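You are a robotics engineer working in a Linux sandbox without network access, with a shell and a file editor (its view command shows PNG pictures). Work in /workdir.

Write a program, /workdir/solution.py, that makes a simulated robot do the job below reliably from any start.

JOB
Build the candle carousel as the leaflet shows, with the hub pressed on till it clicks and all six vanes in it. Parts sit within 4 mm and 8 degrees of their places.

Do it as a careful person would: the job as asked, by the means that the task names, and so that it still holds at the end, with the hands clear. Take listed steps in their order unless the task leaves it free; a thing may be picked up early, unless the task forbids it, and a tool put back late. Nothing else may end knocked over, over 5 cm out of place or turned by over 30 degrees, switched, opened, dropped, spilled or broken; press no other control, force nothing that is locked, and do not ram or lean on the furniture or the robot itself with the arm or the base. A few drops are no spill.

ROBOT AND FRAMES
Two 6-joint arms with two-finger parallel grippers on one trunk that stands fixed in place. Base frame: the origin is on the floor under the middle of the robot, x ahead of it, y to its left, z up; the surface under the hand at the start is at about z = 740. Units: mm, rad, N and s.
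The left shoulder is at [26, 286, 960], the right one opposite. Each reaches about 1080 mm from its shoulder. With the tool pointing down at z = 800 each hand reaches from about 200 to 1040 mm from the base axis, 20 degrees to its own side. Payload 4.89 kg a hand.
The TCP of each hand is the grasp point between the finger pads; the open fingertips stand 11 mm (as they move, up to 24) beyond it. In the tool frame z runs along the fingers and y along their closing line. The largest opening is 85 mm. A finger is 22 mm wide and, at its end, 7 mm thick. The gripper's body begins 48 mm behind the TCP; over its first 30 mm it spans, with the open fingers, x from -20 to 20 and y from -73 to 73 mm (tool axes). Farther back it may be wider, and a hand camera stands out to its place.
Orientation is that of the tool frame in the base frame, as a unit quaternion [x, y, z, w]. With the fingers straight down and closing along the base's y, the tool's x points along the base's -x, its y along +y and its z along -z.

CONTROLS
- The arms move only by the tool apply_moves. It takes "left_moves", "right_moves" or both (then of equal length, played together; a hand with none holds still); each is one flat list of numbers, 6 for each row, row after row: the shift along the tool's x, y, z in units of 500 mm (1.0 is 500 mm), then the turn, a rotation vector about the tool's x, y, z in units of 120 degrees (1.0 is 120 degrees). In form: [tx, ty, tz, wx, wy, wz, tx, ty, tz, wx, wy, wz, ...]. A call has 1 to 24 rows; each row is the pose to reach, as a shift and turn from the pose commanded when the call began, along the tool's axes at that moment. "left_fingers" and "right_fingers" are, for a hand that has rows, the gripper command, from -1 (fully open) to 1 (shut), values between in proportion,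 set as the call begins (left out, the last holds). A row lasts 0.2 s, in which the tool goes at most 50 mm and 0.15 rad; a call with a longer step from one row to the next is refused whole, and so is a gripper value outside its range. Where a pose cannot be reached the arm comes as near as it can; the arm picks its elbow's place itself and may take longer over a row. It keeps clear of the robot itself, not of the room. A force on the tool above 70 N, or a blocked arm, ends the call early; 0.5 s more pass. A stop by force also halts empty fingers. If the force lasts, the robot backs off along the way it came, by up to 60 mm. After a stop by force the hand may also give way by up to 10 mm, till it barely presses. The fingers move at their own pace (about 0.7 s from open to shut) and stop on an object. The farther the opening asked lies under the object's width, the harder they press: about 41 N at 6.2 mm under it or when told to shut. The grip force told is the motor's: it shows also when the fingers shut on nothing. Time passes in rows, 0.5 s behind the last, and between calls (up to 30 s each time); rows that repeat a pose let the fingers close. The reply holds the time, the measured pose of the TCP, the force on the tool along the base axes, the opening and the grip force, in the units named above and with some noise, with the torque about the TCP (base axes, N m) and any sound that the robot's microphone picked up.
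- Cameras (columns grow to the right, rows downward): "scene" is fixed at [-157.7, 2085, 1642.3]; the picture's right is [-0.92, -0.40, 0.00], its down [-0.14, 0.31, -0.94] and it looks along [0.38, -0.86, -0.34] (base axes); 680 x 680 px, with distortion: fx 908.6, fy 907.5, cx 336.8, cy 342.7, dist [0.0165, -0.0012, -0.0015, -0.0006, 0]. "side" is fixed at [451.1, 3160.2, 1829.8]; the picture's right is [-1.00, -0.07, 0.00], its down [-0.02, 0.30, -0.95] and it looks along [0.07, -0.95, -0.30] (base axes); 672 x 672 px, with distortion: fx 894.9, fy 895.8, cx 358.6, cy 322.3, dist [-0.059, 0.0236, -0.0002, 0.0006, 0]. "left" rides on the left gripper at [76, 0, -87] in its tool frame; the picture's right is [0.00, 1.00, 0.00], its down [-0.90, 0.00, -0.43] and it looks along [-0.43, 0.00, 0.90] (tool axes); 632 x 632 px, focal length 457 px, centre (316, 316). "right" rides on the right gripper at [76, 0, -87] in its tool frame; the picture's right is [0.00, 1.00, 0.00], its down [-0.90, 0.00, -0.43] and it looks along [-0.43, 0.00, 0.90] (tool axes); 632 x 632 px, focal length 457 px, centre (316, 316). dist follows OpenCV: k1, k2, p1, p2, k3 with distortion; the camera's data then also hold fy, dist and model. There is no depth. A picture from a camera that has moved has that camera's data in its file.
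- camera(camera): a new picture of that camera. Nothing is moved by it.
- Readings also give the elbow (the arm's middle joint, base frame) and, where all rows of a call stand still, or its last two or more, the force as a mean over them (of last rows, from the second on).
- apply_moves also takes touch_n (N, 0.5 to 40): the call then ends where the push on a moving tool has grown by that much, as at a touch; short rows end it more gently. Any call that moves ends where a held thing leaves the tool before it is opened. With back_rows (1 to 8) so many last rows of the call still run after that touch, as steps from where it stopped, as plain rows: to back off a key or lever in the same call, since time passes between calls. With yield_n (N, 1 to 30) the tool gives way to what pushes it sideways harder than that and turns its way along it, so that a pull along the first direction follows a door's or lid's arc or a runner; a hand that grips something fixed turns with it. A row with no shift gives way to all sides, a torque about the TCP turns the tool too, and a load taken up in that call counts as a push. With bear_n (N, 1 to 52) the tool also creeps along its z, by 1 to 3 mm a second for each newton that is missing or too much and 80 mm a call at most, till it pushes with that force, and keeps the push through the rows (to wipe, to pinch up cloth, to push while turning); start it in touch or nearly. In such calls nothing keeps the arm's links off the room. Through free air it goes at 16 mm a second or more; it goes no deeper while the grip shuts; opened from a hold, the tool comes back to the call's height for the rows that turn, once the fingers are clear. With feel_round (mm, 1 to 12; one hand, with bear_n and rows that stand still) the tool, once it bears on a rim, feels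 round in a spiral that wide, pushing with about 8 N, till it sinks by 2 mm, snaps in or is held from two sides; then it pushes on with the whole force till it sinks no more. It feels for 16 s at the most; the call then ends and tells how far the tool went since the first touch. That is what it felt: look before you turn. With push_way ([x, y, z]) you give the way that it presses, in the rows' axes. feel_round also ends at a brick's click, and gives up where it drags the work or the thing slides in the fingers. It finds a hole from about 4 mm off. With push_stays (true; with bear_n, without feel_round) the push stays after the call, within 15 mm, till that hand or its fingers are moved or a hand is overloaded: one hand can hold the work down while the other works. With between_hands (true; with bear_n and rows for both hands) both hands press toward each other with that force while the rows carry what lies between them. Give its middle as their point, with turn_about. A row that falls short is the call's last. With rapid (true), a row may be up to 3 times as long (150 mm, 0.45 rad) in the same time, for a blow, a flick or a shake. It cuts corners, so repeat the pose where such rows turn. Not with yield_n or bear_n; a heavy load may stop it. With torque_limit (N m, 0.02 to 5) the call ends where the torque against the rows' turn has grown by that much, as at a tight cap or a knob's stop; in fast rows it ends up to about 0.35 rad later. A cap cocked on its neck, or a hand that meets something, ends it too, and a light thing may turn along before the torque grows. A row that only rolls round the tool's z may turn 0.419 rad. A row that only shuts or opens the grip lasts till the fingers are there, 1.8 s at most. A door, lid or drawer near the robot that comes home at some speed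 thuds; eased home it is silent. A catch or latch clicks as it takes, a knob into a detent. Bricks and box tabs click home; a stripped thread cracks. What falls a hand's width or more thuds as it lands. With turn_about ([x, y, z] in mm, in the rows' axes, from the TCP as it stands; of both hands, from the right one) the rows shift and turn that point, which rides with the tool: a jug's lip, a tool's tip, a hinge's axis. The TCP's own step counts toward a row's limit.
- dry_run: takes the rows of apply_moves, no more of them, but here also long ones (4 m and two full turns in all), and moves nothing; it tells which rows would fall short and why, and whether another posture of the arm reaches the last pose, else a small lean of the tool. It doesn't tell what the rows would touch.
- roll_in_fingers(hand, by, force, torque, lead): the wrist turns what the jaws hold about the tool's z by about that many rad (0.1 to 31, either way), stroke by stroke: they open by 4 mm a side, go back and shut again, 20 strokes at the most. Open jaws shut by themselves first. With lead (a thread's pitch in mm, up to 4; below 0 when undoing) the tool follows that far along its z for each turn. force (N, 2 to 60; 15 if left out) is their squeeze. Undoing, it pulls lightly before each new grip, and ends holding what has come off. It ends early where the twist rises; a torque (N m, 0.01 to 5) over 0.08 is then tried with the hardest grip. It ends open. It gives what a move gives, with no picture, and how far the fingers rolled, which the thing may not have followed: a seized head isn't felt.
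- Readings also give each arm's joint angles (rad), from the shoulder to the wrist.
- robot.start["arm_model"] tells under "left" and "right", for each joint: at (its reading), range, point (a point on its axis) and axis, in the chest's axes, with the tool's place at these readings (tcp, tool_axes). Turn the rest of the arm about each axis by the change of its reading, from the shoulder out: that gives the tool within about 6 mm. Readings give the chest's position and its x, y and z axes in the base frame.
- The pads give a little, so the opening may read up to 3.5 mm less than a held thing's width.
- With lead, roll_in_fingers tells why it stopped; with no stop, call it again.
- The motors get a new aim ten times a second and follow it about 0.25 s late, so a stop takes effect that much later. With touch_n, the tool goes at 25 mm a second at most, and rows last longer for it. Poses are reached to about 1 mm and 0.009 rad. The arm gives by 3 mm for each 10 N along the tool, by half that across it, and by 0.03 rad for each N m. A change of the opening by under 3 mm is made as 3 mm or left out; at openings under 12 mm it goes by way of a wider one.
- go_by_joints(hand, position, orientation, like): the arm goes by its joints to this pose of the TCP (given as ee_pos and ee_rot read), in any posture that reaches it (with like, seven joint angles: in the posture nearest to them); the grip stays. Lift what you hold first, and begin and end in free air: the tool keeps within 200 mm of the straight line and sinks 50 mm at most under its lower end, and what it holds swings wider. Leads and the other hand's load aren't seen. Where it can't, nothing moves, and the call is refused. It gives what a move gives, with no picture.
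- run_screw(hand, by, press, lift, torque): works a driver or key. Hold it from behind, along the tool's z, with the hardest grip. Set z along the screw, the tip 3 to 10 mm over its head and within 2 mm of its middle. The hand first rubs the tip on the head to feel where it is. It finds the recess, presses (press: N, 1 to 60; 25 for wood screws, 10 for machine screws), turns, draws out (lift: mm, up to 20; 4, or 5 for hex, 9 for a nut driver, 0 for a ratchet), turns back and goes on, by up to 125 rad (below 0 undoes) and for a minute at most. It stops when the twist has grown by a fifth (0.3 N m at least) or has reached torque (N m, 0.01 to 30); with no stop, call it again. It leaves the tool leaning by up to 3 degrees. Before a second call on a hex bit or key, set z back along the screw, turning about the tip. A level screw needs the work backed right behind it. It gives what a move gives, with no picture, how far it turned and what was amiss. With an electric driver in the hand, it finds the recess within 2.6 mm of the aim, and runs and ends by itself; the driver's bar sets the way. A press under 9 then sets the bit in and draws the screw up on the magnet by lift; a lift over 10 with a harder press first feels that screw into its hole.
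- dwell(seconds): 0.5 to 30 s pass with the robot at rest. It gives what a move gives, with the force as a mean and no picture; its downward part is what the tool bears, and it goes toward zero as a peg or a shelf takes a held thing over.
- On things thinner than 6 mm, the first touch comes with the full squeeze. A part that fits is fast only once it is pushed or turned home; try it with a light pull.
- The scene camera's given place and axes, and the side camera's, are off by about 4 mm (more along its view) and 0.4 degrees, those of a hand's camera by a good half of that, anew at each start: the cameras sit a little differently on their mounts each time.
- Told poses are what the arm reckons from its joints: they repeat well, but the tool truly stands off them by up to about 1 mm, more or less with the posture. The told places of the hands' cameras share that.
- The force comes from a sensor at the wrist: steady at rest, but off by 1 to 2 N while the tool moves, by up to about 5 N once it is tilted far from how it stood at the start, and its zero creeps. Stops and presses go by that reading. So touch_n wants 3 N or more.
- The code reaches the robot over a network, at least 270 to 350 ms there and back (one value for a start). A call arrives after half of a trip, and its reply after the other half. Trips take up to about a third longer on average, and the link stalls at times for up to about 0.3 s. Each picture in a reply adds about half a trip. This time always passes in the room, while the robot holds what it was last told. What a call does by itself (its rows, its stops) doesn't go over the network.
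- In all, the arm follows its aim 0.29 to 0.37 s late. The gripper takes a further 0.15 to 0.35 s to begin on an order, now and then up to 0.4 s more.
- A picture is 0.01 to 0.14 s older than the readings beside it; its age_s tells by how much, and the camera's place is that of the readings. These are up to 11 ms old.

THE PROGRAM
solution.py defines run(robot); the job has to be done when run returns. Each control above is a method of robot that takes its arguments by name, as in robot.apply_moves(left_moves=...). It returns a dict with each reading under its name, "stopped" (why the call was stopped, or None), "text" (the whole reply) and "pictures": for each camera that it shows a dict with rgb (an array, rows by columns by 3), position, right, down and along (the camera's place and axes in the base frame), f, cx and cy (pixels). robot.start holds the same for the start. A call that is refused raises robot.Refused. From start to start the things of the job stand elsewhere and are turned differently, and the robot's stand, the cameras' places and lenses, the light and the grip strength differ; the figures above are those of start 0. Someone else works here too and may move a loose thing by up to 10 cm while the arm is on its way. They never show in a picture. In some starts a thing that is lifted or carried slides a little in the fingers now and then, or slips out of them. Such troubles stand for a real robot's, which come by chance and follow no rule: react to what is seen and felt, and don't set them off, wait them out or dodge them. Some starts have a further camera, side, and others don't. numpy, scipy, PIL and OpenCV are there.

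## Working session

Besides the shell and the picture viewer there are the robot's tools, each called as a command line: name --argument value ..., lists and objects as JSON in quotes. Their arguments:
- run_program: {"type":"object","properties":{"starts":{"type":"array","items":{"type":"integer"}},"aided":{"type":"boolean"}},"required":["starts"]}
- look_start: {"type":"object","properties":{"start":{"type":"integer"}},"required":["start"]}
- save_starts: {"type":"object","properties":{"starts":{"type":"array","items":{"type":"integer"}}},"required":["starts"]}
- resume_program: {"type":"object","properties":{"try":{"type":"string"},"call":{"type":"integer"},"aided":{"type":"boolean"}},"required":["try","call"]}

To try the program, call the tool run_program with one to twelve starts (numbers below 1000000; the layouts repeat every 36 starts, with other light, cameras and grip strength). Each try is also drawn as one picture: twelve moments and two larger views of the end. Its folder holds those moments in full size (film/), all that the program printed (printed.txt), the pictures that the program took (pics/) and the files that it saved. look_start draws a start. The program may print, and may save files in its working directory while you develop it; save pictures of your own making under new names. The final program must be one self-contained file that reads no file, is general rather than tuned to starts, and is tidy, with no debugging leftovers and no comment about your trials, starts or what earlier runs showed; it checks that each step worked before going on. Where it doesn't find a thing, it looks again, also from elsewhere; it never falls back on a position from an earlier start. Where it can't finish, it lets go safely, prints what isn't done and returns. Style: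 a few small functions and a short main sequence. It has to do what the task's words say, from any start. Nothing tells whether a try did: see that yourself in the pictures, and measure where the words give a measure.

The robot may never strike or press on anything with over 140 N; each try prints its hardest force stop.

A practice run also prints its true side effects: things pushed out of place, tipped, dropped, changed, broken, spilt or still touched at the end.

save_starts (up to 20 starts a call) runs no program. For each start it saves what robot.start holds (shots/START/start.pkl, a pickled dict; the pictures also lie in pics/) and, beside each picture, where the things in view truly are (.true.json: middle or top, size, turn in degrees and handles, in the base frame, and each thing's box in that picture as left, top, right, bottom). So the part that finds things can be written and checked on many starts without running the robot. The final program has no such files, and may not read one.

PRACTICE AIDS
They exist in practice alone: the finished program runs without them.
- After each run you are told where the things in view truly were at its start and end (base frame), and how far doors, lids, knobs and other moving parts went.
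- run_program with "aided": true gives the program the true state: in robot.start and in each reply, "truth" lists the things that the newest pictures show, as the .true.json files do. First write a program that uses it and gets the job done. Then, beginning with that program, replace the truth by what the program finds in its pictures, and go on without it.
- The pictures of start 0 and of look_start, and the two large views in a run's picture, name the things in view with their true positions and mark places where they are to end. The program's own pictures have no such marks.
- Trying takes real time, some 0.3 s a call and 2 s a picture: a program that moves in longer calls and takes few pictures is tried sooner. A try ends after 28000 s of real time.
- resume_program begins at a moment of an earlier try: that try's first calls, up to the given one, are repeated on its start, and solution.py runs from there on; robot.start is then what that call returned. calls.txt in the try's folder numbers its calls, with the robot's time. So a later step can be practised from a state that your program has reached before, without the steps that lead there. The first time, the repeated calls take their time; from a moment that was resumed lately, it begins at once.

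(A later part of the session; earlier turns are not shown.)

```bash
cd /workdir && cat src/e_robot.py src/f_plan.py
```

```text
# ---------------------------------------------------------------- the arms

DOWN = turn("y", 180)
PAN_AXIS = np.array([60.0, -420, 960])
LOWEST, HIGHEST = np.array([[-100, -60, 14, -75, -65, -170, 35], [100, 105, 158, 75, 65, 170, 235]])


class Trouble(Exception):
    """A step went otherwise than planned."""


class Hand:
    """An arm with its gripper and camera. The left arm is the right one mirrored.

    A posture holds, in degrees: pan, shoulder, elbow, the tool's lean in and out of the arm's plane, and its roll.
    """

    def __init__(self, side):
        self.side, self.mirror = side, np.diag([1.0, -1 if side == "left" else 1, 1, 1])
        self.mount_error, self.load, self.load_gap = np.eye(4), None, 0

    def read(self, reply):
        self.at = pose(reply[self.side + "_ee_pos"], Rotation.from_quat(reply[self.side + "_ee_rot"]).as_matrix())
        self.gap = reply[self.side + "_finger_gap"]

    @property
    def body(self):
        return [Thing("hand", self.at, shape) for shape in (gripper(round(self.gap)), HOUSING)]

    def downward(self, x, outward, z, yaw=0):
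        """The pose with the fingers down, that far out on the hand's own side."""
        return self.mirror @ shift(x, -outward, z) @ turn("z", yaw) @ DOWN @ self.mirror

    def posture(self, at):
        at = self.mirror @ at @ self.mirror
        x, y, z = at[:3, 3] - 242 * at[:3, 2] - PAN_AXIS
        radius = np.sqrt(max(x * x + y * y - 134 ** 2, 1))
        pan = np.degrees(np.arctan2(y, x) - np.arctan2(134, radius))
        axes = (turn("z", -pan) @ at)[:3, :3]
        lean = np.arctan2(-axes[0, 2], -axes[2, 2])
        out, up = radius - 100 * np.cos(lean), z + 100 * np.sin(lean)
        elbow = np.arccos(min(max((out ** 2 + up ** 2 - 425 ** 2 - 392 ** 2) / (2 * 425 * 392), -1), 1))
        shoulder = np.arctan2(out, up) - np.arctan2(392 * np.sin(elbow), 425 + 392 * np.cos(elbow))
        forward = np.array([np.cos(lean), 0, -np.sin(lean)]) @ axes
        aside, roll = np.arctan2(axes[1, 2], norm(axes[::2, 2])), np.arctan2(forward[1], -forward[0])
        return np.append(pan, np.degrees([shoulder, elbow, lean, aside, roll]))

    def chain(self, posture):
        """The poses of the elbow, the three wrist joints and the tool."""
        pan, shoulder, elbow, lean, aside, roll = posture
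        links = [pose(PAN_AXIS) @ turn("z", pan) @ turn("y", shoulder) @ shift(z=425), turn("y", elbow) @ shift(z=392),
                 shift(y=134), turn("y", lean - shoulder - elbow) @ shift(100),
                 turn("x", aside) @ DOWN @ turn("z", roll) @ shift(z=242)]
        return self.mirror @ np.array(list(itertools.accumulate(links, np.matmul))) @ self.mirror

    def climb(self, at, height, aside=0):
        """Two lists of tool poses that lead up to the height: straight while the arm reaches, then aside and drawn in."""
        rises = np.linspace(max(height - at[2, 3], 0), 0, 16)
        top = next((shift(z=z) @ at for z in rises if slack(self.posture(shift(z=z) @ at)) > 0), at)
        if top[2, 3] > height - 1:
            return line(at, top), [top]
        steps = [self.posture(top), [aside, 0, 0, 0, 0, 0], [0, (top[2, 3] - height) / 13, 0, 0, 0, 0]]
        return line(at, top), [top] + self.sweep(np.cumsum(steps, axis=0))

    def sweep(self, postures):
        """Tool poses a row apart while the joints go through the postures; it pauses at each of them."""
        poses = []
        for start, end in zip(postures, postures[1:]):
            rough = [self.chain(posture)[-1] for posture in np.linspace(start, end, 6)]
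            count = int(5 * max(map(rows_between, rough, rough[1:])) + 0.99)
            poses += [self.chain(posture)[-1] for posture in np.linspace(start, end, count + 1)[1:]]
            poses += poses[-1:] * (count > 0)
        return poses or [self.chain(postures[-1])[-1]]


def slack(posture):
    """How many degrees the posture stays within the limits of the joints."""
    angles = np.append(posture, posture[1] + posture[2] - posture[3])
    return min((angles - LOWEST).min(), (HIGHEST - angles).min())


def rows_between(start, end, step=45):
    move = untwist(inv(start) @ end)
    return max(norm(move[:3]) / step, norm(move[3:]) / 0.135)


def line(start, end, step=45):
    """Tool poses a row apart on the straight way to the end."""
    count, move = int(rows_between(start, end, step)) + 1, untwist(inv(start) @ end)
    return [start @ twist(move * (i + 1) / count) for i in range(count)]


class Bench:
    """The robot, and what it knows of the things on the table."""

    def __init__(self, robot):
        self.robot, self.hands, self.things = robot, [Hand(side) for side in SIDES], []
        self.read(robot.start)

    def read(self, reply):
        self.reply = reply
        for hand in self.hands:
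            hand.read(reply)

    def other(self, hand):
        return self.hands[hand is self.hands[0]]

    def around(self, hand, *but):
        """What can be in the way of a hand or of its camera."""
        return [thing for thing in self.things if thing not in but] + self.other(hand).body

    def play(self, paths, gap=None, **options):
        """Runs the hands along their paths together. Returns why it was stopped, or None."""
        count = max(map(len, paths.values()))
        for first in range(0, count, 24):
            for hand, path in paths.items():
                rows = (path + path[-1:] * count)[first:min(first + 24, count)]
                moves = np.array([untwist(inv(hand.at) @ at) for at in rows]) / np.repeat([500, np.radians(120)], 3)
                options[hand.side + "_moves"] = moves.ravel().tolist()
                if gap is not None:
                    options[hand.side + "_fingers"] = float(np.clip(1 - 2 * gap / 85, -1, 1))
            self.read(self.robot.apply_moves(**options))
            stopped = self.reply["stopped"]
            if stopped and "touch_n" not in options:
                self.read(self.robot.dwell(seconds=1))
            self.check_loads()
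            if stopped:
                return stopped
        return None

    def check_loads(self):
        for hand in self.hands:
            if hand.load and hand.gap < 0.4 * hand.load_gap:
                lost, hand.load = hand.load, None
                self.things.remove(lost)
                raise Trouble(f"the {lost.kind} slipped out of the fingers")

    def move(self, hand, goal, gap=None, step=45, **options):
        """Goes straight to the goal."""
        return self.play({hand: line(hand.at, goal, step)}, gap, **options)

    def look(self, hand):
        view = View(self.robot.camera(camera=hand.side)["pictures"][hand.side], hand)
        hand.at = view.told @ inv(MOUNT)
        return view


# ---------------------------------------------------------------- planning

Grip = collections.namedtuple("Grip", "tool width cost")
Place = collections.namedtuple("Place", "holder local depth")
Reach = collections.namedtuple("Reach", "cost hand grip spin place")
Plan = collections.namedtuple("Plan", "pick put meeting")
BERTH, ROOMY, TIGHT, MOST_COST = 20.0, 10.0, 1.5, 40
SPARE_GAP, PICK_RISE, BACK_OFF = 14, 60, 55


def grips(at, width, depths, pitches=(0, -15, 15, -30, 30, -45, 45, -60), yaws=(0,), cost=0.0):
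    """Grips that close along the y axis of the pose and come from above it, the fingertips a depth beyond it."""
    return [Grip(at @ turn("z", yaw) @ turn("y", pitch) @ DOWN @ shift(z=depth - fingertip(width)), width,
                 cost + abs(pitch) / 10 + (depths[0] - depth) / 2 + 3 * ((pitch > 20) if yaw < 180 else (pitch < -20)))
            for pitch in pitches for yaw in yaws for depth in depths]


GRIPS = {
    "turntable": grips(shift(z=140), 12, [14]) + grips(shift(z=70), 12, [12], [-45, -60], cost=4),
    "snowman": grips(shift(z=50), 19, [9, 6]),
    "tree": grips(shift(z=33), 24, [7, 4]),
    "candle": grips(shift(z=48), 14, [14]) + grips(shift(z=45), 14, [-1], [-45, 45, -60], cost=8),
    "post": grips(shift(z=121), 18, [13]) + grips(shift(z=72), 16, [12, 0], [-45, -60], cost=4),
    "yoke": grips(shift(45, 0, 6), 24, [4.5, 2, -1], [0, -15, 15, -30, 30], (0, 180)),
    "hub": grips(shift(z=9), 58, [7, 4, 1], [0, -15, 15, -30, 30], (0, 15, 30, 45)),
    "vane": grips(shift(17.5, 0, 6), 12, [4.5, 2, -1], [0, -15, 15, -30, 30, -45, 45], (0, 180)),
}
# A vane on its side is picked up by its peg and handed to the other hand.
PEG_GRIPS = [grip for side in (90, -90) for at, width in ((shift(z=-13.5) @ turn("x", side) @ turn("z", 90), 8),
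                                                        (shift(-7, 0, -1) @ turn("x", side), 26))
             for grip in grips(at, width, [4, 2.5, 1], [0, -10, 10, -25, 25], (0, 180), width / 13)]
SPINS = {kind: around({"yoke": 4, "hub": 6, "vane": 1}.get(kind, 24), 0) for kind in GRIPS}
# What each part goes into, its seats there, and how far it sinks from the first possible touch.
SEATS = {
    "turntable": ("base", [shift(z=16)], 20),
    "snowman": ("turntable", [shift(z=28.5) @ at for at in POCKETS], 6),
    "tree": ("turntable", [shift(z=28.5) @ at for at in POCKETS], 6),
    "candle": ("base", [shift(z=29.7) @ at for at in CUPS], 14.3),
    "post": ("base", [shift(z=14) @ at for at in POST_HOLES], 14),
    "yoke": ("base", [shift(z=143) @ turn("z", 45)], 45),
    "hub": ("turntable", [shift(z=158)], 16),
    "vane": ("hub", [shift(z=18) @ at for at in SOCKETS], 14),
}


def seat(place):
    return place.holder.at @ place.local if place.holder else place.local


def free_places(kind, things):
    name, seats, depth = SEATS[kind]
    holder, = of_kind(things, name)
    if kind == "hub":
        seats = [seats[0] @ turn("z", heading(holder.centre - PAN_AXIS * [1, -1, 1]) - heading(holder.at[:, 0]))]
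    return [Place(holder, at, depth) for at in seats
            if not any(thing.done and thing.holder is holder and norm((thing.local - at)[:3, 3]) < 10 for thing in things)]


class Room:
    """What a hand must keep clear of: a floor, and points all over the things."""

    def __init__(self, things, floor=TABLE + 0.7):
        self.points, self.floor = np.vstack([thing.points for thing in things]), floor

    def distance(self, shape, at, cap):
        corners = apply(at, shape.corners)
        near = self.points[self.points[:, 2] > corners[:, 2].min() - cap]
        near = near[((near > corners.min(0) - cap) & (near < corners.max(0) + cap)).all(1)]
        return shape.distance(apply(inv(at), near)).min(initial=cap) if corners[:, 2].min() > self.floor else 0

    def clearance(self, hand, at, gap, cap=ROOMY):
        """How near a hand at the pose, or its wrist, comes to anything, up to the cap."""
        wrist = hand.chain(hand.posture(at))[1:4, :3, 3]
        high = self.points[self.points[:, 2] > wrist[:, 2].min() - 65 - cap]
        return min(self.distance(gripper(round(gap)), at, cap), self.distance(HOUSING, at, cap + 3) - 3,
                   norm(high[:, None] - wrist, axis=2).min(initial=1e3) - 65)


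def route(hand, goal, gap, things):
    """Tool poses to the goal: up as far as it takes to be clear of everything, across, and down."""
    room, routes = Room(things, TABLE + 40), []

    def margin(path):
        loads = [room.distance(crate(hand.load.shape), at @ hand.load.local, BERTH) for at in path if hand.load]
        return min(loads + [room.clearance(hand, at, gap, BERTH) for at in path])

    def climb(at, height):
        return max((hand.climb(at, height, aside) for aside in (0, -5, 5)), key=lambda way: margin(way[1][1:] or [at]))

    for height in min(hand.at[2, 3], goal[2, 3]) + np.array([0, 40, 80, 120, 150, 180, 220, 270, 330]):
        (up, out), (down, back) = climb(hand.at, height), climb(goal, height)
        across = out + hand.sweep([hand.posture(out[-1]), hand.posture(back[-1])]) + back[::-1]
        routes.append((margin(across), up + across + down[-2::-1] + [goal]))
        if routes[-1][0] > BERTH - 1:
            break
    return max(routes, key=lambda each: each[0])[1]


def strain(hand, at, further):
    """What it costs the arm to stand at the pose and to go on to a further one; infinite if it can't."""
    first, second = hand.posture(at), hand.posture(further)
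    if min(slack(first), slack(second)) < 4 or abs(first - second).max() > 60:
        return np.inf
    return max(0, 40 - min(first[2], second[2])) / 5 + abs(first[5]) / 60 + norm(first[3:5]) / 30


def best_reach(hand, grip, goals, room, rise, limit=MOST_COST):
    """The cheapest way, under the limit, to come down with this grip on one of the goals (pose, spin, place)."""
    best, tools = None, [at @ spin @ grip.tool for at, spin, _ in goals]
    costs = [strain(hand, tool, shift(z=rise) @ tool) for tool in tools]
    for i in np.argsort(costs):
        cost, clearance = costs[i], ROOMY
        for z in np.linspace(0, rise, 5):
            if cost < limit:
                clearance = min(clearance, room.clearance(hand, shift(z=z) @ tools[i], grip.width + SPARE_GAP))
                cost = costs[i] + (ROOMY - clearance) ** 2 / 8 if clearance > TIGHT else np.inf
        if cost < limit:
            best, limit = Reach(cost, hand, grip, *goals[i][1:]), cost
    return best


def hover_height(part, place):
    return 90 if part.kind == "hub" else place.depth + 25


def best_pick(hand, grip, part, room, limit=MOST_COST):
    spins = [turn("x", roll) for roll in (0, -9, 9)] if grip.width == 26 and part.kind == "vane" else SPINS[part.kind]
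    return best_reach(hand, grip, [(part.at, spin, None) for spin in spins], room, PICK_RISE, limit)


def best_put(hand, grip, part, places, room, limit=MOST_COST):
    goals = [(seat(place), spin, place) for place in places for spin in SPINS[part.kind]]
    return best_reach(hand, grip, goals, room, hover_height(part, places[0]), limit)


def plan_direct(part, places, hands, things):
    """The cheapest way for one hand to bring the part to one of the places, or None."""
    best, limit = None, MOST_COST
    room, others = Room(things), Room([thing for thing in things if thing is not part])
    for grip, hand in itertools.product(sorted(GRIPS[part.kind], key=lambda grip: grip.cost), hands):
        pick = grip.cost < limit and best_pick(hand, grip, part, room, limit - grip.cost)
        put = pick and best_put(hand, grip, part, places, others, limit - grip.cost - pick.cost)
        if put:
            best, limit = Plan(pick, put, None), grip.cost + pick.cost + put.cost
    return best


def meeting(pick, put, things):
    """A pose for a part at which it can go from the one grip to the other, or None."""
    giver = Room([Thing("hand", pick.grip.tool @ shift(z=z), shape)
                  for shape in (gripper(pick.grip.width + SPARE_GAP), gripper(pick.grip.width), HOUSING) for z in (0, -20)], -np.inf)
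    if any(giver.distance(shape, put.grip.tool @ shift(z=z), 5) < 2.5
           for shape in (gripper(put.grip.width + SPARE_GAP), gripper(put.grip.width), HOUSING) for z in (0, -20)):
        return None
    left, right = (reach.grip.tool[:3, 2] for reach in sorted((pick, put), key=lambda reach: reach.hand.side))
    across, up = unit(right - left), -unit(right + left)
    facing, (base,) = pose(axes=np.array([np.cross(across, up), across, up])), of_kind(things, "base")
    poses = [shift(x, y, 1040) @ turn("z", yaw) @ facing for x in (560, 660) for y in (-200, 0, 200) for yaw in (-20, 0, 20)]
    costs = [sum(strain(reach.hand, at @ reach.grip.tool, at @ reach.grip.tool @ shift(z=-BACK_OFF)) for reach in (pick, put))
             + 2 * (norm((at - base.at)[:2, 3]) < 200) for at in poses]
    return poses[np.argmin(costs)] if min(costs) < MOST_COST else None


def plan_hand_over(part, places, hands, things):
    """The cheapest way for one hand to pick a vane up and for the other to put it in, or None."""
    room, others, pairs = Room(things), Room([thing for thing in things if thing is not part]), []
    for giver, taker in (hands, hands[::-1]):
        picks = list(filter(None, (best_pick(giver, grip, part, room) for grip in PEG_GRIPS + GRIPS["vane"])))
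        puts = picks and filter(None, (best_put(taker, grip, part, places, others) for grip in GRIPS["vane"]))
        pairs += itertools.product(picks, puts)
    for pick, put in sorted(pairs, key=lambda pair: sum(reach.cost + reach.grip.cost for reach in pair))[:150]:
        at = meeting(pick, put, things)
        if at is not None:
            return Plan(pick, put, at)
    return None


def spare_places(kind, things):
    """Ways for a part to rest on the table where there is the most room."""
    spots = np.array(list(itertools.product(range(560, 801, 20), range(-440, 441, 20))))
    space = cKDTree(np.vstack([thing.points for thing in things])[:, :2]).query(spots)[0]
    x, y = spots[np.argmax(np.minimum(space, 120) - norm(spots - (640, 0), axis=1) / 20)]
    return [Place(None, shift(x, y, TABLE) @ yaw @ at, 5) for at, _ in stances(kind) for yaw in around(12, 0)]
```

```bash
cd /workdir && cat src/g_work.py; cat wrap.py; cat dev_solution.py
```

```text
# ---------------------------------------------------------------- looking around

SURVEY = [(500, 150, 0), (500, 450, 0), (780, 450, 0), (780, 150, 0), (720, 220, 90), (720, 480, 90)]
SURVEY_HEIGHT, PARKED = 1085, (420, 560, 1100)
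# How far a fit may move a thing, in mm and degrees.
RESTING, HELD = (3, 3, 0.7, 1, 1, 4), (2, 1.5, 2, 1, 4, 1)
HOLDING = {"base": (2, 2, 1, 0.2, 0.2, 1), "turntable": (1.5, 1.5, 1, 1.5, 1.5, 6), "hub": (2, 2, 1, 1, 1, 6)}


def offset(a, b):
    return norm((a - b)[:3, 3])


def travel(bench, hand, goal, gap=None):
    stopped = bench.play({hand: route(hand, goal, gap or hand.gap, bench.around(hand, hand.load))}, gap)
    if stopped or offset(hand.at, goal) > 4:
        raise Trouble(f"the {hand.side} hand did not arrive ({stopped})")


def park(bench, hand):
    if offset(hand.at, hand.downward(*PARKED)) > 10:
        travel(bench, hand, hand.downward(*PARKED))


def survey(bench, variant):
    """Pictures of the whole table from both hands; each variant takes them from other spots."""
    views, aside = [], (variant > 0) * apply(turn("z", 137 * variant), (45, 0, 0))
    bench.play({hand: sum(hand.climb(hand.at, SURVEY_HEIGHT), []) for hand in bench.hands})
    for x, outward, yaw in SURVEY:
        spot = x + aside[0], outward + aside[1] / 2, SURVEY_HEIGHT, yaw + aside[1] / 2
        bench.play({hand: hand.sweep([hand.posture(hand.at), hand.posture(hand.downward(*spot))])
                    for hand in bench.hands}, 85)
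        views += [bench.look(hand) for hand in bench.hands]
    return views


def look_around(bench, variant):
    """Forgets the loose things that are no longer where they were, and looks for all that are missing."""
    views, things = survey(bench, variant), bench.things
    if not things:
        take_stock(["leaflet"], views, things, FAR_SIDE)
        take_stock(["base", "rack", "tray", "yoke"], views, things)
        calibrate(bench.hands, of_kind(things, "base", "rack", "tray", "yoke"), views)
    for thing in [thing for thing in things if not thing.done and thing.kind != "leaflet"]:
        if not settle(thing, views, [other for other in things if other is not thing], RESTING):
            things.remove(thing)
    take_stock(list(KINDS)[1:], views, things)


def check_on(bench, thing, view, spread, frame=None):
    if not settle(thing, [view], bench.around(view.hand, thing), spread, frame):
        raise Trouble(f"the {thing.kind} is not where it was")


def measure_load(bench, view):
    """Finds how the part now sits in the fingers; it may have slid or swung between the pads."""
    part, pads = view.hand.load, view.hand.at @ shift(z=14)
    others, before, fits = bench.around(view.hand, part), part.at, []
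    for swing, slide in itertools.product((0, 10, -10, 25, -25, 45, -45, 70, -70), (0, 6)):
        part.at = shift(z=-slide) @ pads @ turn("y", swing) @ inv(pads) @ before
        settle(part, [view], others, HELD, pads, reach=16)
        fits.append((part.match + 0.04 * (not fits), part.at))
        if part.match > 0.55:
            break
    match, part.at = max(fits, key=lambda each: each[0])
    if match < 0.3:
        part.at = before
        raise Trouble(f"the {part.kind} does not show in the fingers")


# ---------------------------------------------------------------- handling

# Where to aim on one try after another, off the place as it was seen.
NUDGES = [(0, 0), (0, 0), (1, 0), (-1, 0), (0, 1), (0, -1), (0, 0)]


def grasp(bench, part, reach, approach):
    """Looks at the part from where the hand hovers, moves in along the approach and shuts the fingers on it."""
    hand, grip = reach.hand, reach.grip
    check_on(bench, part, bench.look(hand), RESTING)
    tool = part.at @ reach.spin @ grip.tool
    start = pose(0.8 * approach) @ tool
    bench.play({hand: line(hand.at, start) + line(start, tool)}, touch_n=5)
    if offset(hand.at, tool) > 2.5:
        bench.move(hand, start)
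        raise Trouble(f"the fingers met something on their way to the {part.kind}")
    bench.move(hand, hand.at, gap=0)
    if not -4.5 < hand.gap - grip.width < 3:
        bench.move(hand, hand.at, gap=grip.width + SPARE_GAP)
        bench.move(hand, start)
        raise Trouble(f"the fingers did not shut on the {part.kind}")
    part.holder, part.local = hand, inv(turn("z", heading(reach.spin[:, 0])) @ grip.tool)
    hand.load, hand.load_gap = part, hand.gap


def let_go(bench, hand, holder=None):
    hand.load.pass_to(holder)
    hand.load = None
    bench.move(hand, hand.at, gap=hand.gap + SPARE_GAP)
    bench.move(hand, shift(z=PICK_RISE) @ hand.at)


def pick_up(bench, part, reach):
    hand, rise = reach.hand, PICK_RISE * UP
    park(bench, bench.other(hand))
    travel(bench, hand, pose(rise) @ part.at @ reach.spin @ reach.grip.tool, reach.grip.width + SPARE_GAP)
    grasp(bench, part, reach, rise)
    bench.move(hand, pose(rise) @ hand.at, step=20)
    measure_load(bench, bench.look(hand))


def hand_over(bench, part, plan):
    giver, taker, grip = plan.pick.hand, plan.put.hand, plan.put.grip
    travel(bench, giver, plan.meeting @ inv(part.local))
    measure_load(bench, bench.look(giver))
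    back = -BACK_OFF * (part.at @ grip.tool)[:3, 2]
    travel(bench, taker, pose(back) @ part.at @ grip.tool, grip.width + SPARE_GAP)
    grasp(bench, part, plan.put, back)
    giver.load = None
    bench.move(giver, giver.at, gap=giver.gap + SPARE_GAP)
    bench.move(giver, giver.at @ shift(z=-2 * BACK_OFF))
    park(bench, giver)
    measure_load(bench, bench.look(taker))


def carry(bench, hand, places):
    """Brings the held part over one of the places. Returns how, or None if the way it is held rules them all out."""
    part = hand.load
    reach = best_put(hand, Grip(inv(part.local), hand.gap, 0), part, places, Room(bench.around(hand, part)))
    if reach:
        travel(bench, hand, shift(z=hover_height(part, reach.place)) @ seating(reach))
    return reach


def seating(reach):
    """The pose of the tool in which the part that it holds is in its place."""
    return seat(reach.place) @ reach.spin @ inv(reach.hand.load.local)


def set_down(bench, hand):
    """Puts the held part on a free spot of the table."""
    places = spare_places(hand.load.kind, bench.around(hand, hand.load))
    park(bench, bench.other(hand))
    with contextlib.suppress(Trouble):
        measure_load(bench, bench.look(hand))
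    if not carry(bench, hand, places):
        travel(bench, hand, shift(*(places[0].local - hand.load.at)[:2, 3], 950 - hand.at[2, 3]) @ hand.at)
    bench.move(hand, shift(z=TABLE - min(piece.points[:, 2].min() for piece in hand.body)) @ hand.at, touch_n=4)
    let_go(bench, hand)


def aim(bench, reach):
    """Looks at the held part and at its place. Returns the pose of the tool that seats it."""
    view, holder, part = bench.look(reach.hand), reach.place.holder, reach.hand.load
    measure_load(bench, view)
    check_on(bench, holder, view, HOLDING[holder.kind], holder.at)
    if part.kind == "yoke" and (part.at - seat(reach.place))[2, 3] > 35:
        turntable, = of_kind(bench.things, "turntable")
        check_on(bench, turntable, view, HOLDING["turntable"], turntable.at)
        return shift(*(turntable.at @ shift(z=158) - seat(reach.place))[:2, 3]) @ seating(reach)
    return seating(reach)


def press(bench, hand, force):
    bench.play({hand: [hand.at] * 3}, bear_n=force, push_way=(-hand.at[2, :3]).tolist())


def lower_in(bench, reach, nudge):
    """Lowers the held part into its place, aiming anew on the way. Tells whether it got to the bottom."""
    hand, kind, tool = reach.hand, reach.hand.load.kind, seating(reach)
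    for height in {"yoke": (48, 22, 17, 17), "hub": (19,)}.get(kind, [reach.place.depth + 3] * 2):
        planned, tool = tool, pose(unit(tool[:3, :2].T * [1, 1, 0]).T @ nudge) @ aim(bench, reach)
        if rows_between(planned, tool, 15) > 0.6 or bench.move(hand, shift(z=height) @ tool, touch_n=8):
            return False
    bench.move(hand, shift(z=-4) @ tool, step=2.5, touch_n=8)
    if (hand.at - tool)[2, 3] < reach.place.depth - 3 and ((hand.at - tool)[2, 3] > 1.5 or kind in ("hub", "vane")):
        press(bench, hand, 48 if kind == "hub" else 20)
    return (hand.at - tool)[2, 3] < 2.5


def put_in(bench, hand, places):
    part = hand.load
    for nudge in NUDGES:
        reach = carry(bench, hand, places)
        if not reach:
            break
        if lower_in(bench, reach, nudge):
            let_go(bench, hand, reach.place.holder)
            check_on(bench, part, bench.look(hand), RESTING)
            error = inv(seat(reach.place)) @ part.at
            if norm(error[:3, 3]) > 3.5 or angle(error[:3, 2], UP) > 6:
                raise Trouble(f"the {part.kind} does not sit in its place")
            part.done = True
            return
        rise = seat(reach.place)[2, 3] + hover_height(part, reach.place) - part.at[2, 3]
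        bench.move(hand, shift(z=max(rise, 0)) @ hand.at, step=10)
        measure_load(bench, bench.look(hand))
    raise Trouble(f"the {part.kind} does not go into its place")


def install(bench, kinds):
    """Puts one more part of these kinds in its place."""
    loose = [thing for thing in of_kind(bench.things, *kinds) if not thing.done]
    for part in sorted(loose, key=lambda thing: thing.at[2, 2] > 0.8):
        places = free_places(part.kind, bench.things)
        if part.kind != "vane":
            places = [max(places, key=lambda place: norm((seat(place)[:3, 3] - PAN_AXIS)[:2]))]
        plan = plan_direct(part, places, bench.hands, bench.things)
        if not plan and part.kind == "vane":
            plan = plan_hand_over(part, places, bench.hands, bench.things)
        if plan:
            pick_up(bench, part, plan.pick)
            if plan.meeting is not None:
                hand_over(bench, part, plan)
            return put_in(bench, plan.put.hand, places)
    raise Trouble(f"no way was found to fetch a {kinds[-1]}")


STEPS = [("turntable",), ("snowman", "tree"), ("candle",), ("post",), ("yoke",), ("hub",), ("vane",)]
MOST_TRIES = 8


def missing(bench, kinds):
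    return sum(KINDS[kind].count for kind in kinds) - sum(thing.done for thing in of_kind(bench.things, *kinds))


def free_hands(bench):
    for hand in bench.hands:
        if hand.load:
            set_down(bench, hand)


def run(robot):
    bench = Bench(robot)
    for attempt in range(MOST_TRIES):
        try:
            free_hands(bench)
            look_around(bench, attempt)
            for kinds in STEPS:
                while missing(bench, kinds):
                    install(bench, kinds)
            break
        except (Trouble, robot.Refused) as trouble:
            print(trouble)
    for hand in bench.hands:
        park(bench, hand)
"""Development wrapper: logs, overlays, checkpoints."""
import os,sys,pickle,time,glob,json,traceback
G={}
exec(open('/workdir/dev.py').read(),G)
np=G['np'];show=G['show'];inv=G['inv'];untwist=G['untwist']
S=dict(calls=0,clock=0,n=0,bench=None,drawn=[])
OPT=json.load(open('/workdir/opt.json')) if os.path.exists('/workdir/opt.json') else {}
F=open('log.txt','w') if os.path.basename(os.getcwd())!='workdir' else sys.stdout
def log(*a): print(f"[{S['calls']} {S['clock']:.0f}s]",*a,file=F,flush=True)
def fmt(v,n=1): return '('+' '.join(f'{x:.{n}f}' for x in v)+')'
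class Proxy:
    def __init__(s,r): s.r=r;s.start=r.start;s.Refused=r.Refused
    def __getattr__(s,name):
        f=getattr(s.r,name)
        def call(**k):
            r=f(**k);S['calls']+=1;S['clock']=r.get('clock',S['clock'])
            if name!='camera':
                sides=[x for x in ('left','right') if x+'_moves' in k]
                o={a:(round(b,2) if isinstance(b,float) else b) for a,b in k.items() if not a.endswith('moves') and a!='push_way'}
                extra=[l for l in r['text'].split('\n') if not l.startswith(('left_','right_','clock','chest','time','stops so far','head pan')) and 'joints allow' not in l]
                log('  ',name if name!='apply_moves' else 'mv',''.join(x[0] for x in sides),len(k[sides[0]+'_moves'])//6 if sides else '',o or '',*[fmt(r[x+'_ee_pos'])+' F'+fmt(r[x+'_force'])+f" gap {r[x+'_finger_gap']}" for x in sides[:1]],'STOP' if r['stopped'] else '',' | '.join(extra).replace('the force on the tool changed by as much as was asked; the commanded pose now lies on the row\'s line, as far along as the tool got','touch')[:400])
            return r
        return call
def hook(name,before=None,after=None):
    f=G[name]
    def g(*a,**k):
        x=before(*a,**k) if before else None
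        r=f(*a,**k)
        if after: after(r,x,*a,**k)
        return r
    G[name]=g
def settled(r,old,thing,views,others,spread,frame=None,reach=12):
    if len(views)>2 or S.get('quiet'): return
    fr=G['pose'](thing.centre) if frame is None else frame
    d=untwist(inv(fr)@thing.at@inv(old)@fr)*[1,1,1,57.3,57.3,57.3]
    S['n']+=1
    log(f"  fit#{S['n']}",thing.kind,f'{thing.match:.2f}','' if r else 'LOW','d',fmt(d),'at',fmt(show(thing.at)))
    if OPT.get('draw',1):
        try: G['cv2'].imwrite(f"fit{S['n']:03d}.jpg",G['draw'](views[0],[thing],1.0,others=others+[thing],box=(0,0,632,632))[:,:,::-1])
        except Exception as e: log('draw',e)
hook('settle',lambda t,*a,**k:t.at.copy(),settled)
_ml=G['measure_load']
def measure_load(b,view):
    p=view.hand.load;old=p.at.copy();S['quiet']=1;t0=time.process_time()
    try: _ml(b,view)
    finally:
        S['quiet']=0;o=b.around(view.hand,p);keep=p.at.copy()
        p.match=G['fit'](p,[view],o,(.01,.01,.01,.01,.01,.01),reach=3)*G['colour_share'](p,[view],o);p.at=keep
        settled(p.match>.3,old,p,[view],o,None,view.hand.at@G['shift'](z=14))
G['measure_load']=measure_load
def dump(b):
    T=b.things;ix=lambda h:None if h is None else T.index(h) if h in T else h.side if hasattr(h,'side') else None
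    return dict(things=[(t.kind,t.local if ix(t.holder) is not None else t.at,ix(t.holder),t.done) for t in T],mounts=[h.mount_error for h in b.hands])
def restore(b,d):
    b.things[:]=[G['Thing'](k,l) for k,l,h,done in d['things']]
    for t,(k,l,h,done) in zip(b.things,d['things']): t.holder=None if h is None else b.things[h];t.done=done
    for h,m in zip(b.hands,d['mounts']): h.mount_error=m
def checkpoint(b,kinds,*a):
    S['bench']=b;log('== install',kinds);pickle.dump(dump(b),open(f"state{S['calls']+S.get('base',0)}.pkl",'wb'))
    if kinds[0]==OPT.get('stop'): raise SystemExit
hook('install',checkpoint)
def planned(r,t0,part,*a):
    gn=lambda g:f"w{g.width} {fmt(show(g.tool),0)}"
    log('plan',part.kind,fmt(show(part.at)),f'{time.process_time()-t0:.1f}s',*([f"{x.hand.side} {gn(x.grip)} cost {x.cost:.1f};" for x in r[:2]] if r else ['NONE']))
hook('plan_direct',lambda *a:time.process_time(),planned);hook('plan_hand_over',lambda *a:time.process_time(),planned)
def bearings(r,x,b,*a): log('found',len(b.things),[k for k in G['KINDS'] if len(G['of_kind'](b.things,k))<G['KINDS'][k].count],*[fmt(untwist(h.mount_error)*[1,1,1,1e3,1e3,1e3]) for h in b.hands])
hook('look_around',None,bearings)
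_T=G['Trouble'].__init__
def trouble(s,*a):
    Exception.__init__(s,*a);log('TROUBLE',*a);S['troubles']=S.get('troubles',0)+1
    if S['troubles']>OPT.get('troubles',99): print('TROUBLE',*a);raise SystemExit
G['Trouble'].__init__=trouble
def run(robot):
    t0=time.time()
    if OPT.get('resume'):
        robot.start=robot.dwell(seconds=0.5)
        S['base']=int(OPT['resume'].split('state')[1][:-4])+1
        la=G['look_around'];G['look_around']=lambda b,v:la(b,v) if v else restore(b,pickle.load(open(OPT['resume'],'rb')))
    try: G['run'](Proxy(robot))
    except SystemExit: pass
    except G['Trouble'] as e: print('TROUBLE',e)
    except Exception: log(traceback.format_exc());print(traceback.format_exc()[-600:])
    b=S['bench']
    if b: print('done',sum(t.done for t in b.things),'real',round(time.time()-t0))
import sys; sys.path.insert(0,'/workdir')
from wrap import run
```

```bash
cd /workdir && cat t_sim.py dev.py lg.py fits.py st.py; ls runs; ls start0/pics
```

```text
"""Offline kinematic run of the whole sequence: no vision, all moves succeed. Prints plans and tight spots on the routes."""
from dev import *
import sys
import dev;G=vars(dev)
class Fake(Bench):
    def __init__(s,things):
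        s.hands=[Hand(n) for n in SIDES];s.things=things;s.t=0;s.out=[]
        for h in s.hands: h.at=h.downward(720,480,1085,90);h.gap=85
    def play(s,paths,gap=None,**o):
        for h,p in paths.items():
            for a,b in zip([h.at]+p,p):
                m=untwist(inv(a)@b)
                if norm(m[:3])>49.9 or norm(m[3:])>.149: s.out.append(f'LONGROW{norm(m[:3]):.0f}/{norm(m[3:]):.2f}')
            if min(slack(h.posture(a)) for a in p)<-3: s.out.append(f'LIMIT{min(slack(h.posture(a)) for a in p):.0f}')
            if gap is not None: h.gap=min(gap,85) or s.width
            if s.travelling:
                room=Room(s.around(h,h.load));q=[x for a,b in zip([h.at]+p,p) for x in line(a,b,15)]
                c=min(room.clearance(h,a,h.gap) for a in q)
                l=min(room.distance(h.load.shape,a@h.load.local,10) for a in q) if h.load else 10
                if min(c,l)<3: s.out.append(f'TIGHT({h.load.kind if h.load else "-"} {c:.0f} {l:.0f})')
            h.at=p[-1]
        s.t+=.2*len(p)+.9
        if o.get('step')==2.5 or o.get('touch_n')==4: pass
    def look(s,h): return h
    travelling=False
def wrapf(name,f):
    old=G[name];G[name]=lambda *a,**k:f(old,*a,**k)
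def trav(old,b,*a):
    b.travelling=True;old(b,*a);b.travelling=False
wrapf('travel',trav)
def gr(old,b,part,reach,*a): b.width=reach.grip.width;return old(b,part,reach,*a)
wrapf('grasp',gr)
def check_on(*a): pass
def measure_load(*a): pass
def lower_in(b,reach,nudge):
    reach.hand.at=seating(reach);b.t+=8
    g=reach.grip;c=reach.cost
    if c>9 or reach.hand.load.kind=='vane': b.out.append(f"{reach.hand.load.kind[:2]}{reach.hand.side[0].upper()}{round(np.degrees(np.arctan2(g.tool[2,0],-g.tool[2,2])))}:{c:.0f}")
    return True
G.update(check_on=check_on,measure_load=measure_load,lower_in=lower_in)
def ho(old,b,part,plan): b.out.append(f'H{plan.pick.grip.width}:{plan.pick.cost:.0f}>');old(b,part,plan)
wrapf('hand_over',ho)
def sd(old,b,hand):
    b.out.append('SETDOWN');places=spare_places(hand.load.kind,b.around(hand,hand.load));park(b,b.other(hand))
    r=carry(b,hand,places)
    if r: hand.at=seating(r)
    else: b.out.append('NOWAY');hand.at=shift(*(places[0].local-hand.load.at)[:2,3],0)@hand.at;hand.at=shift(z=TABLE-hand.load.points[:,2].min())@hand.at
    let_go(b,hand)
wrapf('set_down',sd)
def load(s):
    T=[Thing(k,a) for k,a,h in pickle.load(open(f'/workdir/v/layout{s}.pkl','rb'))]
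    for t in T: put_on_table(t)
    return T
if __name__=='__main__':
  for s in map(int,sys.argv[1:]):
    b=Fake(load(s));t0=time.time()
    try:
        for kinds in STEPS:
            for i in range(12):
                if missing(b,kinds): G['install'](b,kinds)
        for h in b.hands: park(b,h)
    except Trouble as e: b.out.append(f'!!! {e} ({missing(b,kinds)} left)')
    pickle.dump([(t.kind,t.at,t.done) for t in b.things],open(f'v/end{s}.pkl','wb'))
    print(s,of_kind(b.things,'base')[0].at[:2,3].round(),f'{time.time()-t0:.0f}s cpu {b.t:.0f}s',' '.join(b.out),flush=True)
import glob,pickle,time
exec(''.join(open(f).read() for f in sorted(glob.glob('/workdir/src/[a-z]_*.py'))))
class FakeHand:
    def __init__(s,err=np.eye(4),gap=85): s.mount_error=err;s.gap=gap
def draw(view,things,zoom=3,pad=25,others=None,box=None):
    P=[]
    for t in things:
        e=outline(t,view,[o for o in (others or things) if o is not t],most=3000);P.append(view.project(apply(t.at,e[0])))
    P=np.vstack(P)
    if len(P)==0: return np.zeros((10,10,3),np.uint8)
    lo=np.maximum(P.min(0)-pad,0).astype(int);hi=np.minimum(P.max(0)+pad,631).astype(int)
    if box is not None: lo,hi=np.array(box[:2]),np.array(box[2:])
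    if zoom>20: zoom=zoom/max(hi-lo)
    im=cv2.resize(view.rgb[lo[1]:hi[1],lo[0]:hi[0]],None,fx=zoom,fy=zoom,interpolation=cv2.INTER_CUBIC)
    for u in (P-lo+.5)*zoom-.5: cv2.circle(im,(int(round(u[0])),int(round(u[1]))),1,(0,255,255) if zoom>1.5 else (0,0,255),-1 if zoom>1.5 else 0)
    return im
def sheet(ims,out='/workdir/v/m.png',width=1800):
    rows=[[]]
    for i in ims:
        if sum(j.shape[1]+4 for j in rows[-1])+i.shape[1]+4>width and rows[-1]: rows.append([])
        rows[-1].append(i)
    R=[]
    for r in rows:
        h=max(i.shape[0] for i in r);x=np.hstack([np.pad(i,((0,h-i.shape[0]+4),(0,4),(0,0))) for i in r]);R.append(x)
    w=max(x.shape[1] for x in R)
    cv2.imwrite(out,np.vstack([np.pad(x,((0,0),(0,w-x.shape[1]),(0,0))) for x in R])[:,:,::-1])
def show(T): return np.r_[T[:3,3],Rotation.from_matrix(T[:3,:3]).as_euler('xyz',degrees=True)].round(2)
np.set_printoptions(suppress=True,linewidth=170)
import json
NAMES={'carousel base':'base','carousel turntable':'turntable','wooden tree':'tree','wooden snowman':'snowman','turned post':'post','red candle':'candle','cross yoke':'yoke','fan vane':'vane'}
def truth(s):
    T=[]
    for f in sorted(glob.glob(f'/workdir/shots/{s%36}/pics/*.true.json')):
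        for t in json.load(open(f))['things']:
            if not any(t['centre']==u['centre'] for u in T): T.append(t)
    for t in T: t['kind']=NAMES.get(t['name'],t['name'])
    return T
def survey_views(s):
    r=pickle.load(open(sorted(glob.glob(f'/workdir/runs/00[789]_start{s}/survey.pkl'))[-1],'rb'))
    H={n:Hand(n) for n in SIDES};V=[]
    for n,p,g,a in r:
        H[n].gap=g;H[n].at=a;V.append(View(p,H[n]))
    return list(H.values()),V
def load_state(f):
    d=pickle.load(open(f,'rb'));T=[Thing(k,l) for k,l,h,done in d['things']];H=[Hand(n) for n in SIDES]
    for t,(k,l,h,done) in zip(T,d['things']): t.holder=None if h is None else T[h] if isinstance(h,int) else H[SIDES.index(h)];t.done=done
    for h,m in zip(H,d['mounts']): h.mount_error=m
    return T,H
def load_pic(f,H,gap=85):
    p=json.load(open(f+'.json'));p['rgb']=cv2.imread(f+'.png')[:,:,::-1].copy();h=H['right' in f.split('/')[-1]];h.gap=gap
    v=View(p,h);h.at=v.told@inv(MOUNT);return v
import sys,re
"""lg.py RUN [before] [after] [pattern]: log lines around troubles"""
L=[re.sub(r"'(left|right)_fingers'","f",l.rstrip()).replace("'touch_n'","t").replace('    ',' ').replace('stopped in row','row').replace(' (right hand)','').replace(' (left hand)','') for l in map(lambda l:re.sub(r"head pan, tilt: \[.*?\]( \| )?","",l),open(f'/workdir/runs/{sys.argv[1]}/log.txt'))]
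b,a=(int(x) for x in (sys.argv[2:4] or (6,1)));pat=sys.argv[4] if len(sys.argv)>4 else 'TROUBLE|Error'
hit=[i for i,l in enumerate(L) if re.search(pat,l)];last=-1
for i in sorted({j for i in hit for j in range(max(i-b,0),min(i+a+1,len(L)))}):
    if i!=last+1: print('..')
    print(L[i][:230]);last=i
import sys,cv2,numpy as np
from dev import sheet
r=sys.argv[1];z=float(sys.argv[2])
ims=[]
for a in sys.argv[3:]:
    n,*box=a.split(':');im=cv2.imread(f'runs/{r}/fit{int(n):03d}.jpg')[:,:,::-1]
    if box: x0,y0,x1,y1=map(int,box[0].split(','));im=im[y0:y1,x0:x1]
    im=cv2.resize(im,None,fx=z,fy=z,interpolation=cv2.INTER_AREA if z<1 else cv2.INTER_CUBIC).copy();cv2.putText(im,n,(5,20),0,.7,(255,255,0),2);ims.append(im)
sheet(ims,width=1800)
"""st.py RUN...: per part: in-hand fit changes, landing, final fit"""
import sys,re,numpy as np
V=lambda s:np.array(list(map(float,s.split())))
for r in sys.argv[1:]:
    L=open(f'/workdir/runs/{r}/log.txt').read().split('== install')[1:];print(r)
    for blk in L:
        m=re.findall(r'plan (\w+) .*?s (\w)\w+ w(\d+) \(\S+ \S+ \S+ \S+ (\S+)',blk)
        if not m: continue
        kind=m[-1][0];blk=blk.split('TROUBLE')[0]
        F=re.findall(rf'fit#(\d+) {kind} (\S+) \w* d \((.*?)\) at \((.*?)\)',blk)
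        if len(F)<3: print(' ',kind,'-');continue
        D=np.array([V(f[2]) for f in F[1:-1]])
        print(f"  {kind[:4]} {m[-1][1]} p{m[-1][3]:>3} n{len(F)} #{F[0][0]} m{min(float(f[1]) for f in F[1:-1]):.2f} 1st",D[0][[0,2,4]],'rest',D[1:].sum(0)[[0,2,4]].round(1),'end',F[-1][1],V(F[-1][2])[:3],V(F[-1][3])[2],'press'*blk.count('bear_n'))
003_start0
004_start0
005_start0
006_start0
006_start36
007_start0
007_start1
007_start10
007_start11
007_start2
007_start3
007_start4
007_start5
007_start6
007_start7
007_start8
007_start9
008_start12
008_start13
008_start14
008_start15
008_start16
008_start17
008_start18
008_start19
008_start20
008_start21
008_start22
008_start23
009_start24
009_start25
009_start26
009_start27
009_start28
009_start29
009_start30
009_start31
009_start32
009_start33
009_start34
009_start35
010_start0
011_start0
012_start0
013_start1
013_start2
013_start3
013_start4
000_left.json
000_left.png
000_right.json
000_right.png
000_scene.json
000_scene.png
000_side.json
000_side.png
```

View /workdir/start0/pics/000_left.png

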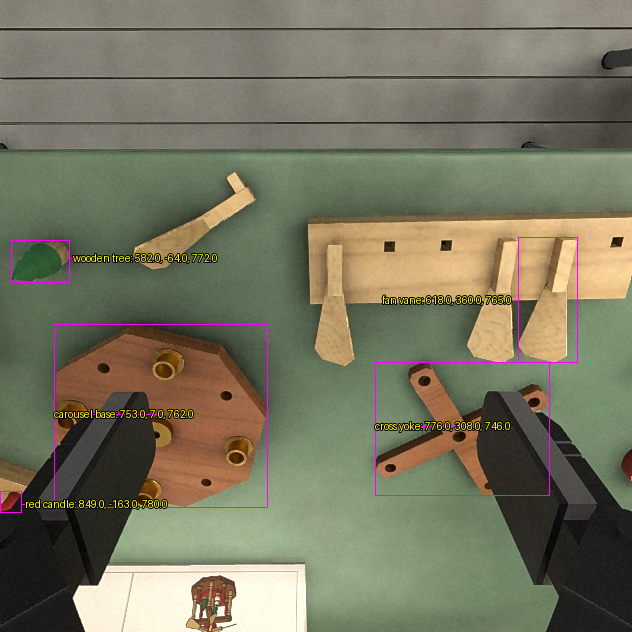

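```bash
cd /workdir && ls runs/013_start4 | head -30; tail -45 runs/013_start4/log.txt | cut -c1-220
```

```text
calls.txt
film
film.png
fit001.jpg
fit002.jpg
fit003.jpg
fit004.jpg
fit005.jpg
fit006.jpg
fit007.jpg
fit008.jpg
fit009.jpg
fit010.jpg
fit011.jpg
fit012.jpg
fit013.jpg
fit014.jpg
fit015.jpg
fit016.jpg
fit017.jpg
fit018.jpg
fit019.jpg
fit020.jpg
fit021.jpg
fit022.jpg
fit023.jpg
fit024.jpg
fit025.jpg
fit026.jpg
fit027.jpg
[246 495s]   fit#90 base 0.62  d (0.1 0.9 -0.3 -0.0 -0.1 0.1) at (770.0 114.1 740.1 -0.0 0.0 -1.0)
[246 495s]   fit#91 turntable 0.64  d (0.1 -0.3 -0.6 0.1 -0.2 -2.5) at (769.9 113.8 756.0 0.3 0.1 41.9)
[247 498s]    mv l 1 {'touch_n': 8} (801.9 80.6 956.1) F(0.0 -0.5 0.1) gap 24.0  
[248 498s]   fit#92 yoke 0.61  d (-0.0 0.0 0.0 0.1 -0.0 0.0) at (769.8 113.8 931.0 -0.2 0.2 -46.4)
[248 498s]   fit#93 base 0.60  d (-0.1 -0.1 0.0 0.0 0.0 0.0) at (769.9 114.0 740.1 0.0 0.1 -1.0)
[248 498s]   fit#94 turntable 0.76  d (0.0 0.0 -0.2 0.0 -0.0 -0.1) at (769.8 113.7 755.8 0.4 0.1 41.8)
[249 500s]    mv l 1 {'touch_n': 8} (803.2 80.3 930.7) F(0.1 0.0 -0.3) gap 24.0  
[250 500s]   fit#95 yoke 0.56  d (0.0 0.0 -0.1 -0.0 0.1 -0.0) at (771.1 113.1 905.5 0.2 0.1 -45.8)
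[250 500s]   fit#96 base 0.62  d (-0.0 0.2 0.0 0.0 0.0 0.0) at (769.8 114.2 740.1 0.0 0.1 -0.9)
[251 502s]    mv l 1 {'touch_n': 8} (802.0 80.7 925.5) F(0.1 -0.4 0.0) gap 24.0  
[252 502s]   fit#97 yoke 0.57  d (-0.0 0.0 0.1 0.0 -0.1 -0.0) at (769.9 113.9 900.4 -0.2 0.2 -45.8)
[252 502s]   fit#98 base 0.61  d (0.2 0.1 -0.1 -0.0 -0.0 0.0) at (770.0 114.3 740.0 0.0 0.1 -0.9)
[253 504s]    mv l 1 {'touch_n': 8} (802.8 81.1 925.1) F(0.2 -0.3 -0.6) gap 24.0  
[254 507s]    mv l 9 {'touch_n': 8} (801.8 81.9 907.8) F(-0.5 0.4 6.1) gap 24.0  
[255 509s]    mv l 1 {'left_fingers': 0.11} (801.6 81.9 907.8) F(-0.3 0.0 0.6) gap 38.1  
[256 510s]    mv l 2  (802.1 82.0 964.1) F(0.3 -0.2 -0.2) gap 38.1  
[257 510s]   fit#99 yoke 0.63  d (-0.7 0.6 0.6 0.3 0.1 0.4) at (769.5 114.9 882.8 -0.0 0.1 -46.0)
[257 510s] == install ('hub',)
[257 510s] plan hub (748.5 545.6 740.8 0.2 -0.3 9.0) 0.1s left w58 (-0 -0 21 -180 0 -165) cost 1.2; left w58 (-0 -0 21 -180 0 -165) cost 0.1;
[258 516s]    mv l 20 {'left_fingers': -0.69} (747.9 544.7 820.9) F(0.2 -0.1 0.2) gap 72.0  
[259 516s]   fit#100 hub 0.86  d (0.2 -0.3 -0.5 -0.3 0.3 -0.1) at (748.6 545.3 740.2 -0.0 0.0 8.9)
[260 520s]    mv l 3 {'touch_n': 5} (748.7 543.9 761.3) F(0.5 0.2 0.1) gap 72.0  
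[261 523s]    mv l 1 {'left_fingers': 1.0} (748.7 543.7 761.5) F(0.4 -0.4 0.4) gap 57.6  
[262 524s]    mv l 4  (749.1 544.7 821.7) F(0.2 -0.1 -0.5) gap 57.6  
[263 524s]   fit#101 hub 0.84  d (-0.5 -0.6 0.5 -0.1 0.3 1.1) at (749.6 545.0 799.7 -0.1 0.3 8.0)
[264 529s]    mv l 17  (768.9 113.0 1025.6) F(0.1 0.0 -0.5) gap 57.6  
[265 529s]   fit#102 hub 0.83  d (0.0 -0.0 0.0 0.1 0.1 0.1) at (769.1 113.5 1003.9 -0.0 0.2 -23.4)
[265 529s]   fit#103 turntable 0.66  d (0.2 0.1 -0.3 -0.5 -0.2 -0.2) at (770.0 114.2 755.4 -0.1 -0.1 41.6)
[266 534s]    mv l 2 {'touch_n': 8} (769.0 114.0 954.4) F(0.7 0.3 0.1) gap 57.6  
[267 537s]    mv l 10 {'touch_n': 8} (769.4 114.0 937.2) F(0.3 -0.3 2.1) gap 57.6 STOP stopped in row 10 (left hand): touch
[268 538s]    mv l 3 {'bear_n': 48} (770.1 113.8 927.2) F(-1.1 -0.2 16.8) gap 56.7  heard: snap
[269 540s]    mv l 1 {'left_fingers': -0.66} (770.0 113.9 927.2) F(0.5 -0.6 0.9) gap 70.8  
[270 542s]    mv l 2  (769.9 114.4 978.8) F(0.1 0.2 -0.8) gap 70.8  
[271 542s]   fit#104 hub 0.31 LOW d (1.7 1.7 0.5 0.9 0.9 2.1) at (772.5 114.9 905.9 1.0 0.7 -21.3)
[271 542s] TROUBLE the hub is not where it was
[272 544s]    mv lr 4  (769.6 114.6 1085.4) F(0.3 -0.3 -0.5) gap 70.8  
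[273 548s]    mv lr 13 {'left_fingers': -1.0, 'right_fingers': -1.0} (502.7 127.7 1083.8) F(0.8 0.3 0.2) gap 84.9  
[276 552s]    mv lr 9 {'left_fingers': -1.0, 'right_fingers': -1.0} (503.2 427.2 1085.4) F(0.9 -0.1 -0.1) gap 84.9  
[279 555s]    mv lr 8 {'left_fingers': -1.0, 'right_fingers': -1.0} (783.8 427.1 1085.2) F(0.3 0.4 0.4) gap 84.9  
[282 559s]    mv lr 8 {'left_fingers': -1.0, 'right_fingers': -1.0} (783.7 126.6 1083.4) F(0.3 -0.1 0.3) gap 84.9  
[285 564s]    mv lr 13 {'left_fingers': -1.0, 'right_fingers': -1.0} (723.4 196.8 1085.1) F(0.3 -0.5 0.0) gap 84.9  
[288 567s]    mv lr 7 {'left_fingers': -1.0, 'right_fingers': -1.0} (724.1 456.7 1084.6) F(0.1 0.1 0.6) gap 84.9  
[290 567s] found 24 ['hub'] (0.8 1.1 2.1 1.8 0.6 3.6) (-2.1 1.6 -2.3 1.0 -0.3 2.8)
[290 567s] == install ('hub',)
[290 567s] TROUBLE no way was found to fetch a hub
```

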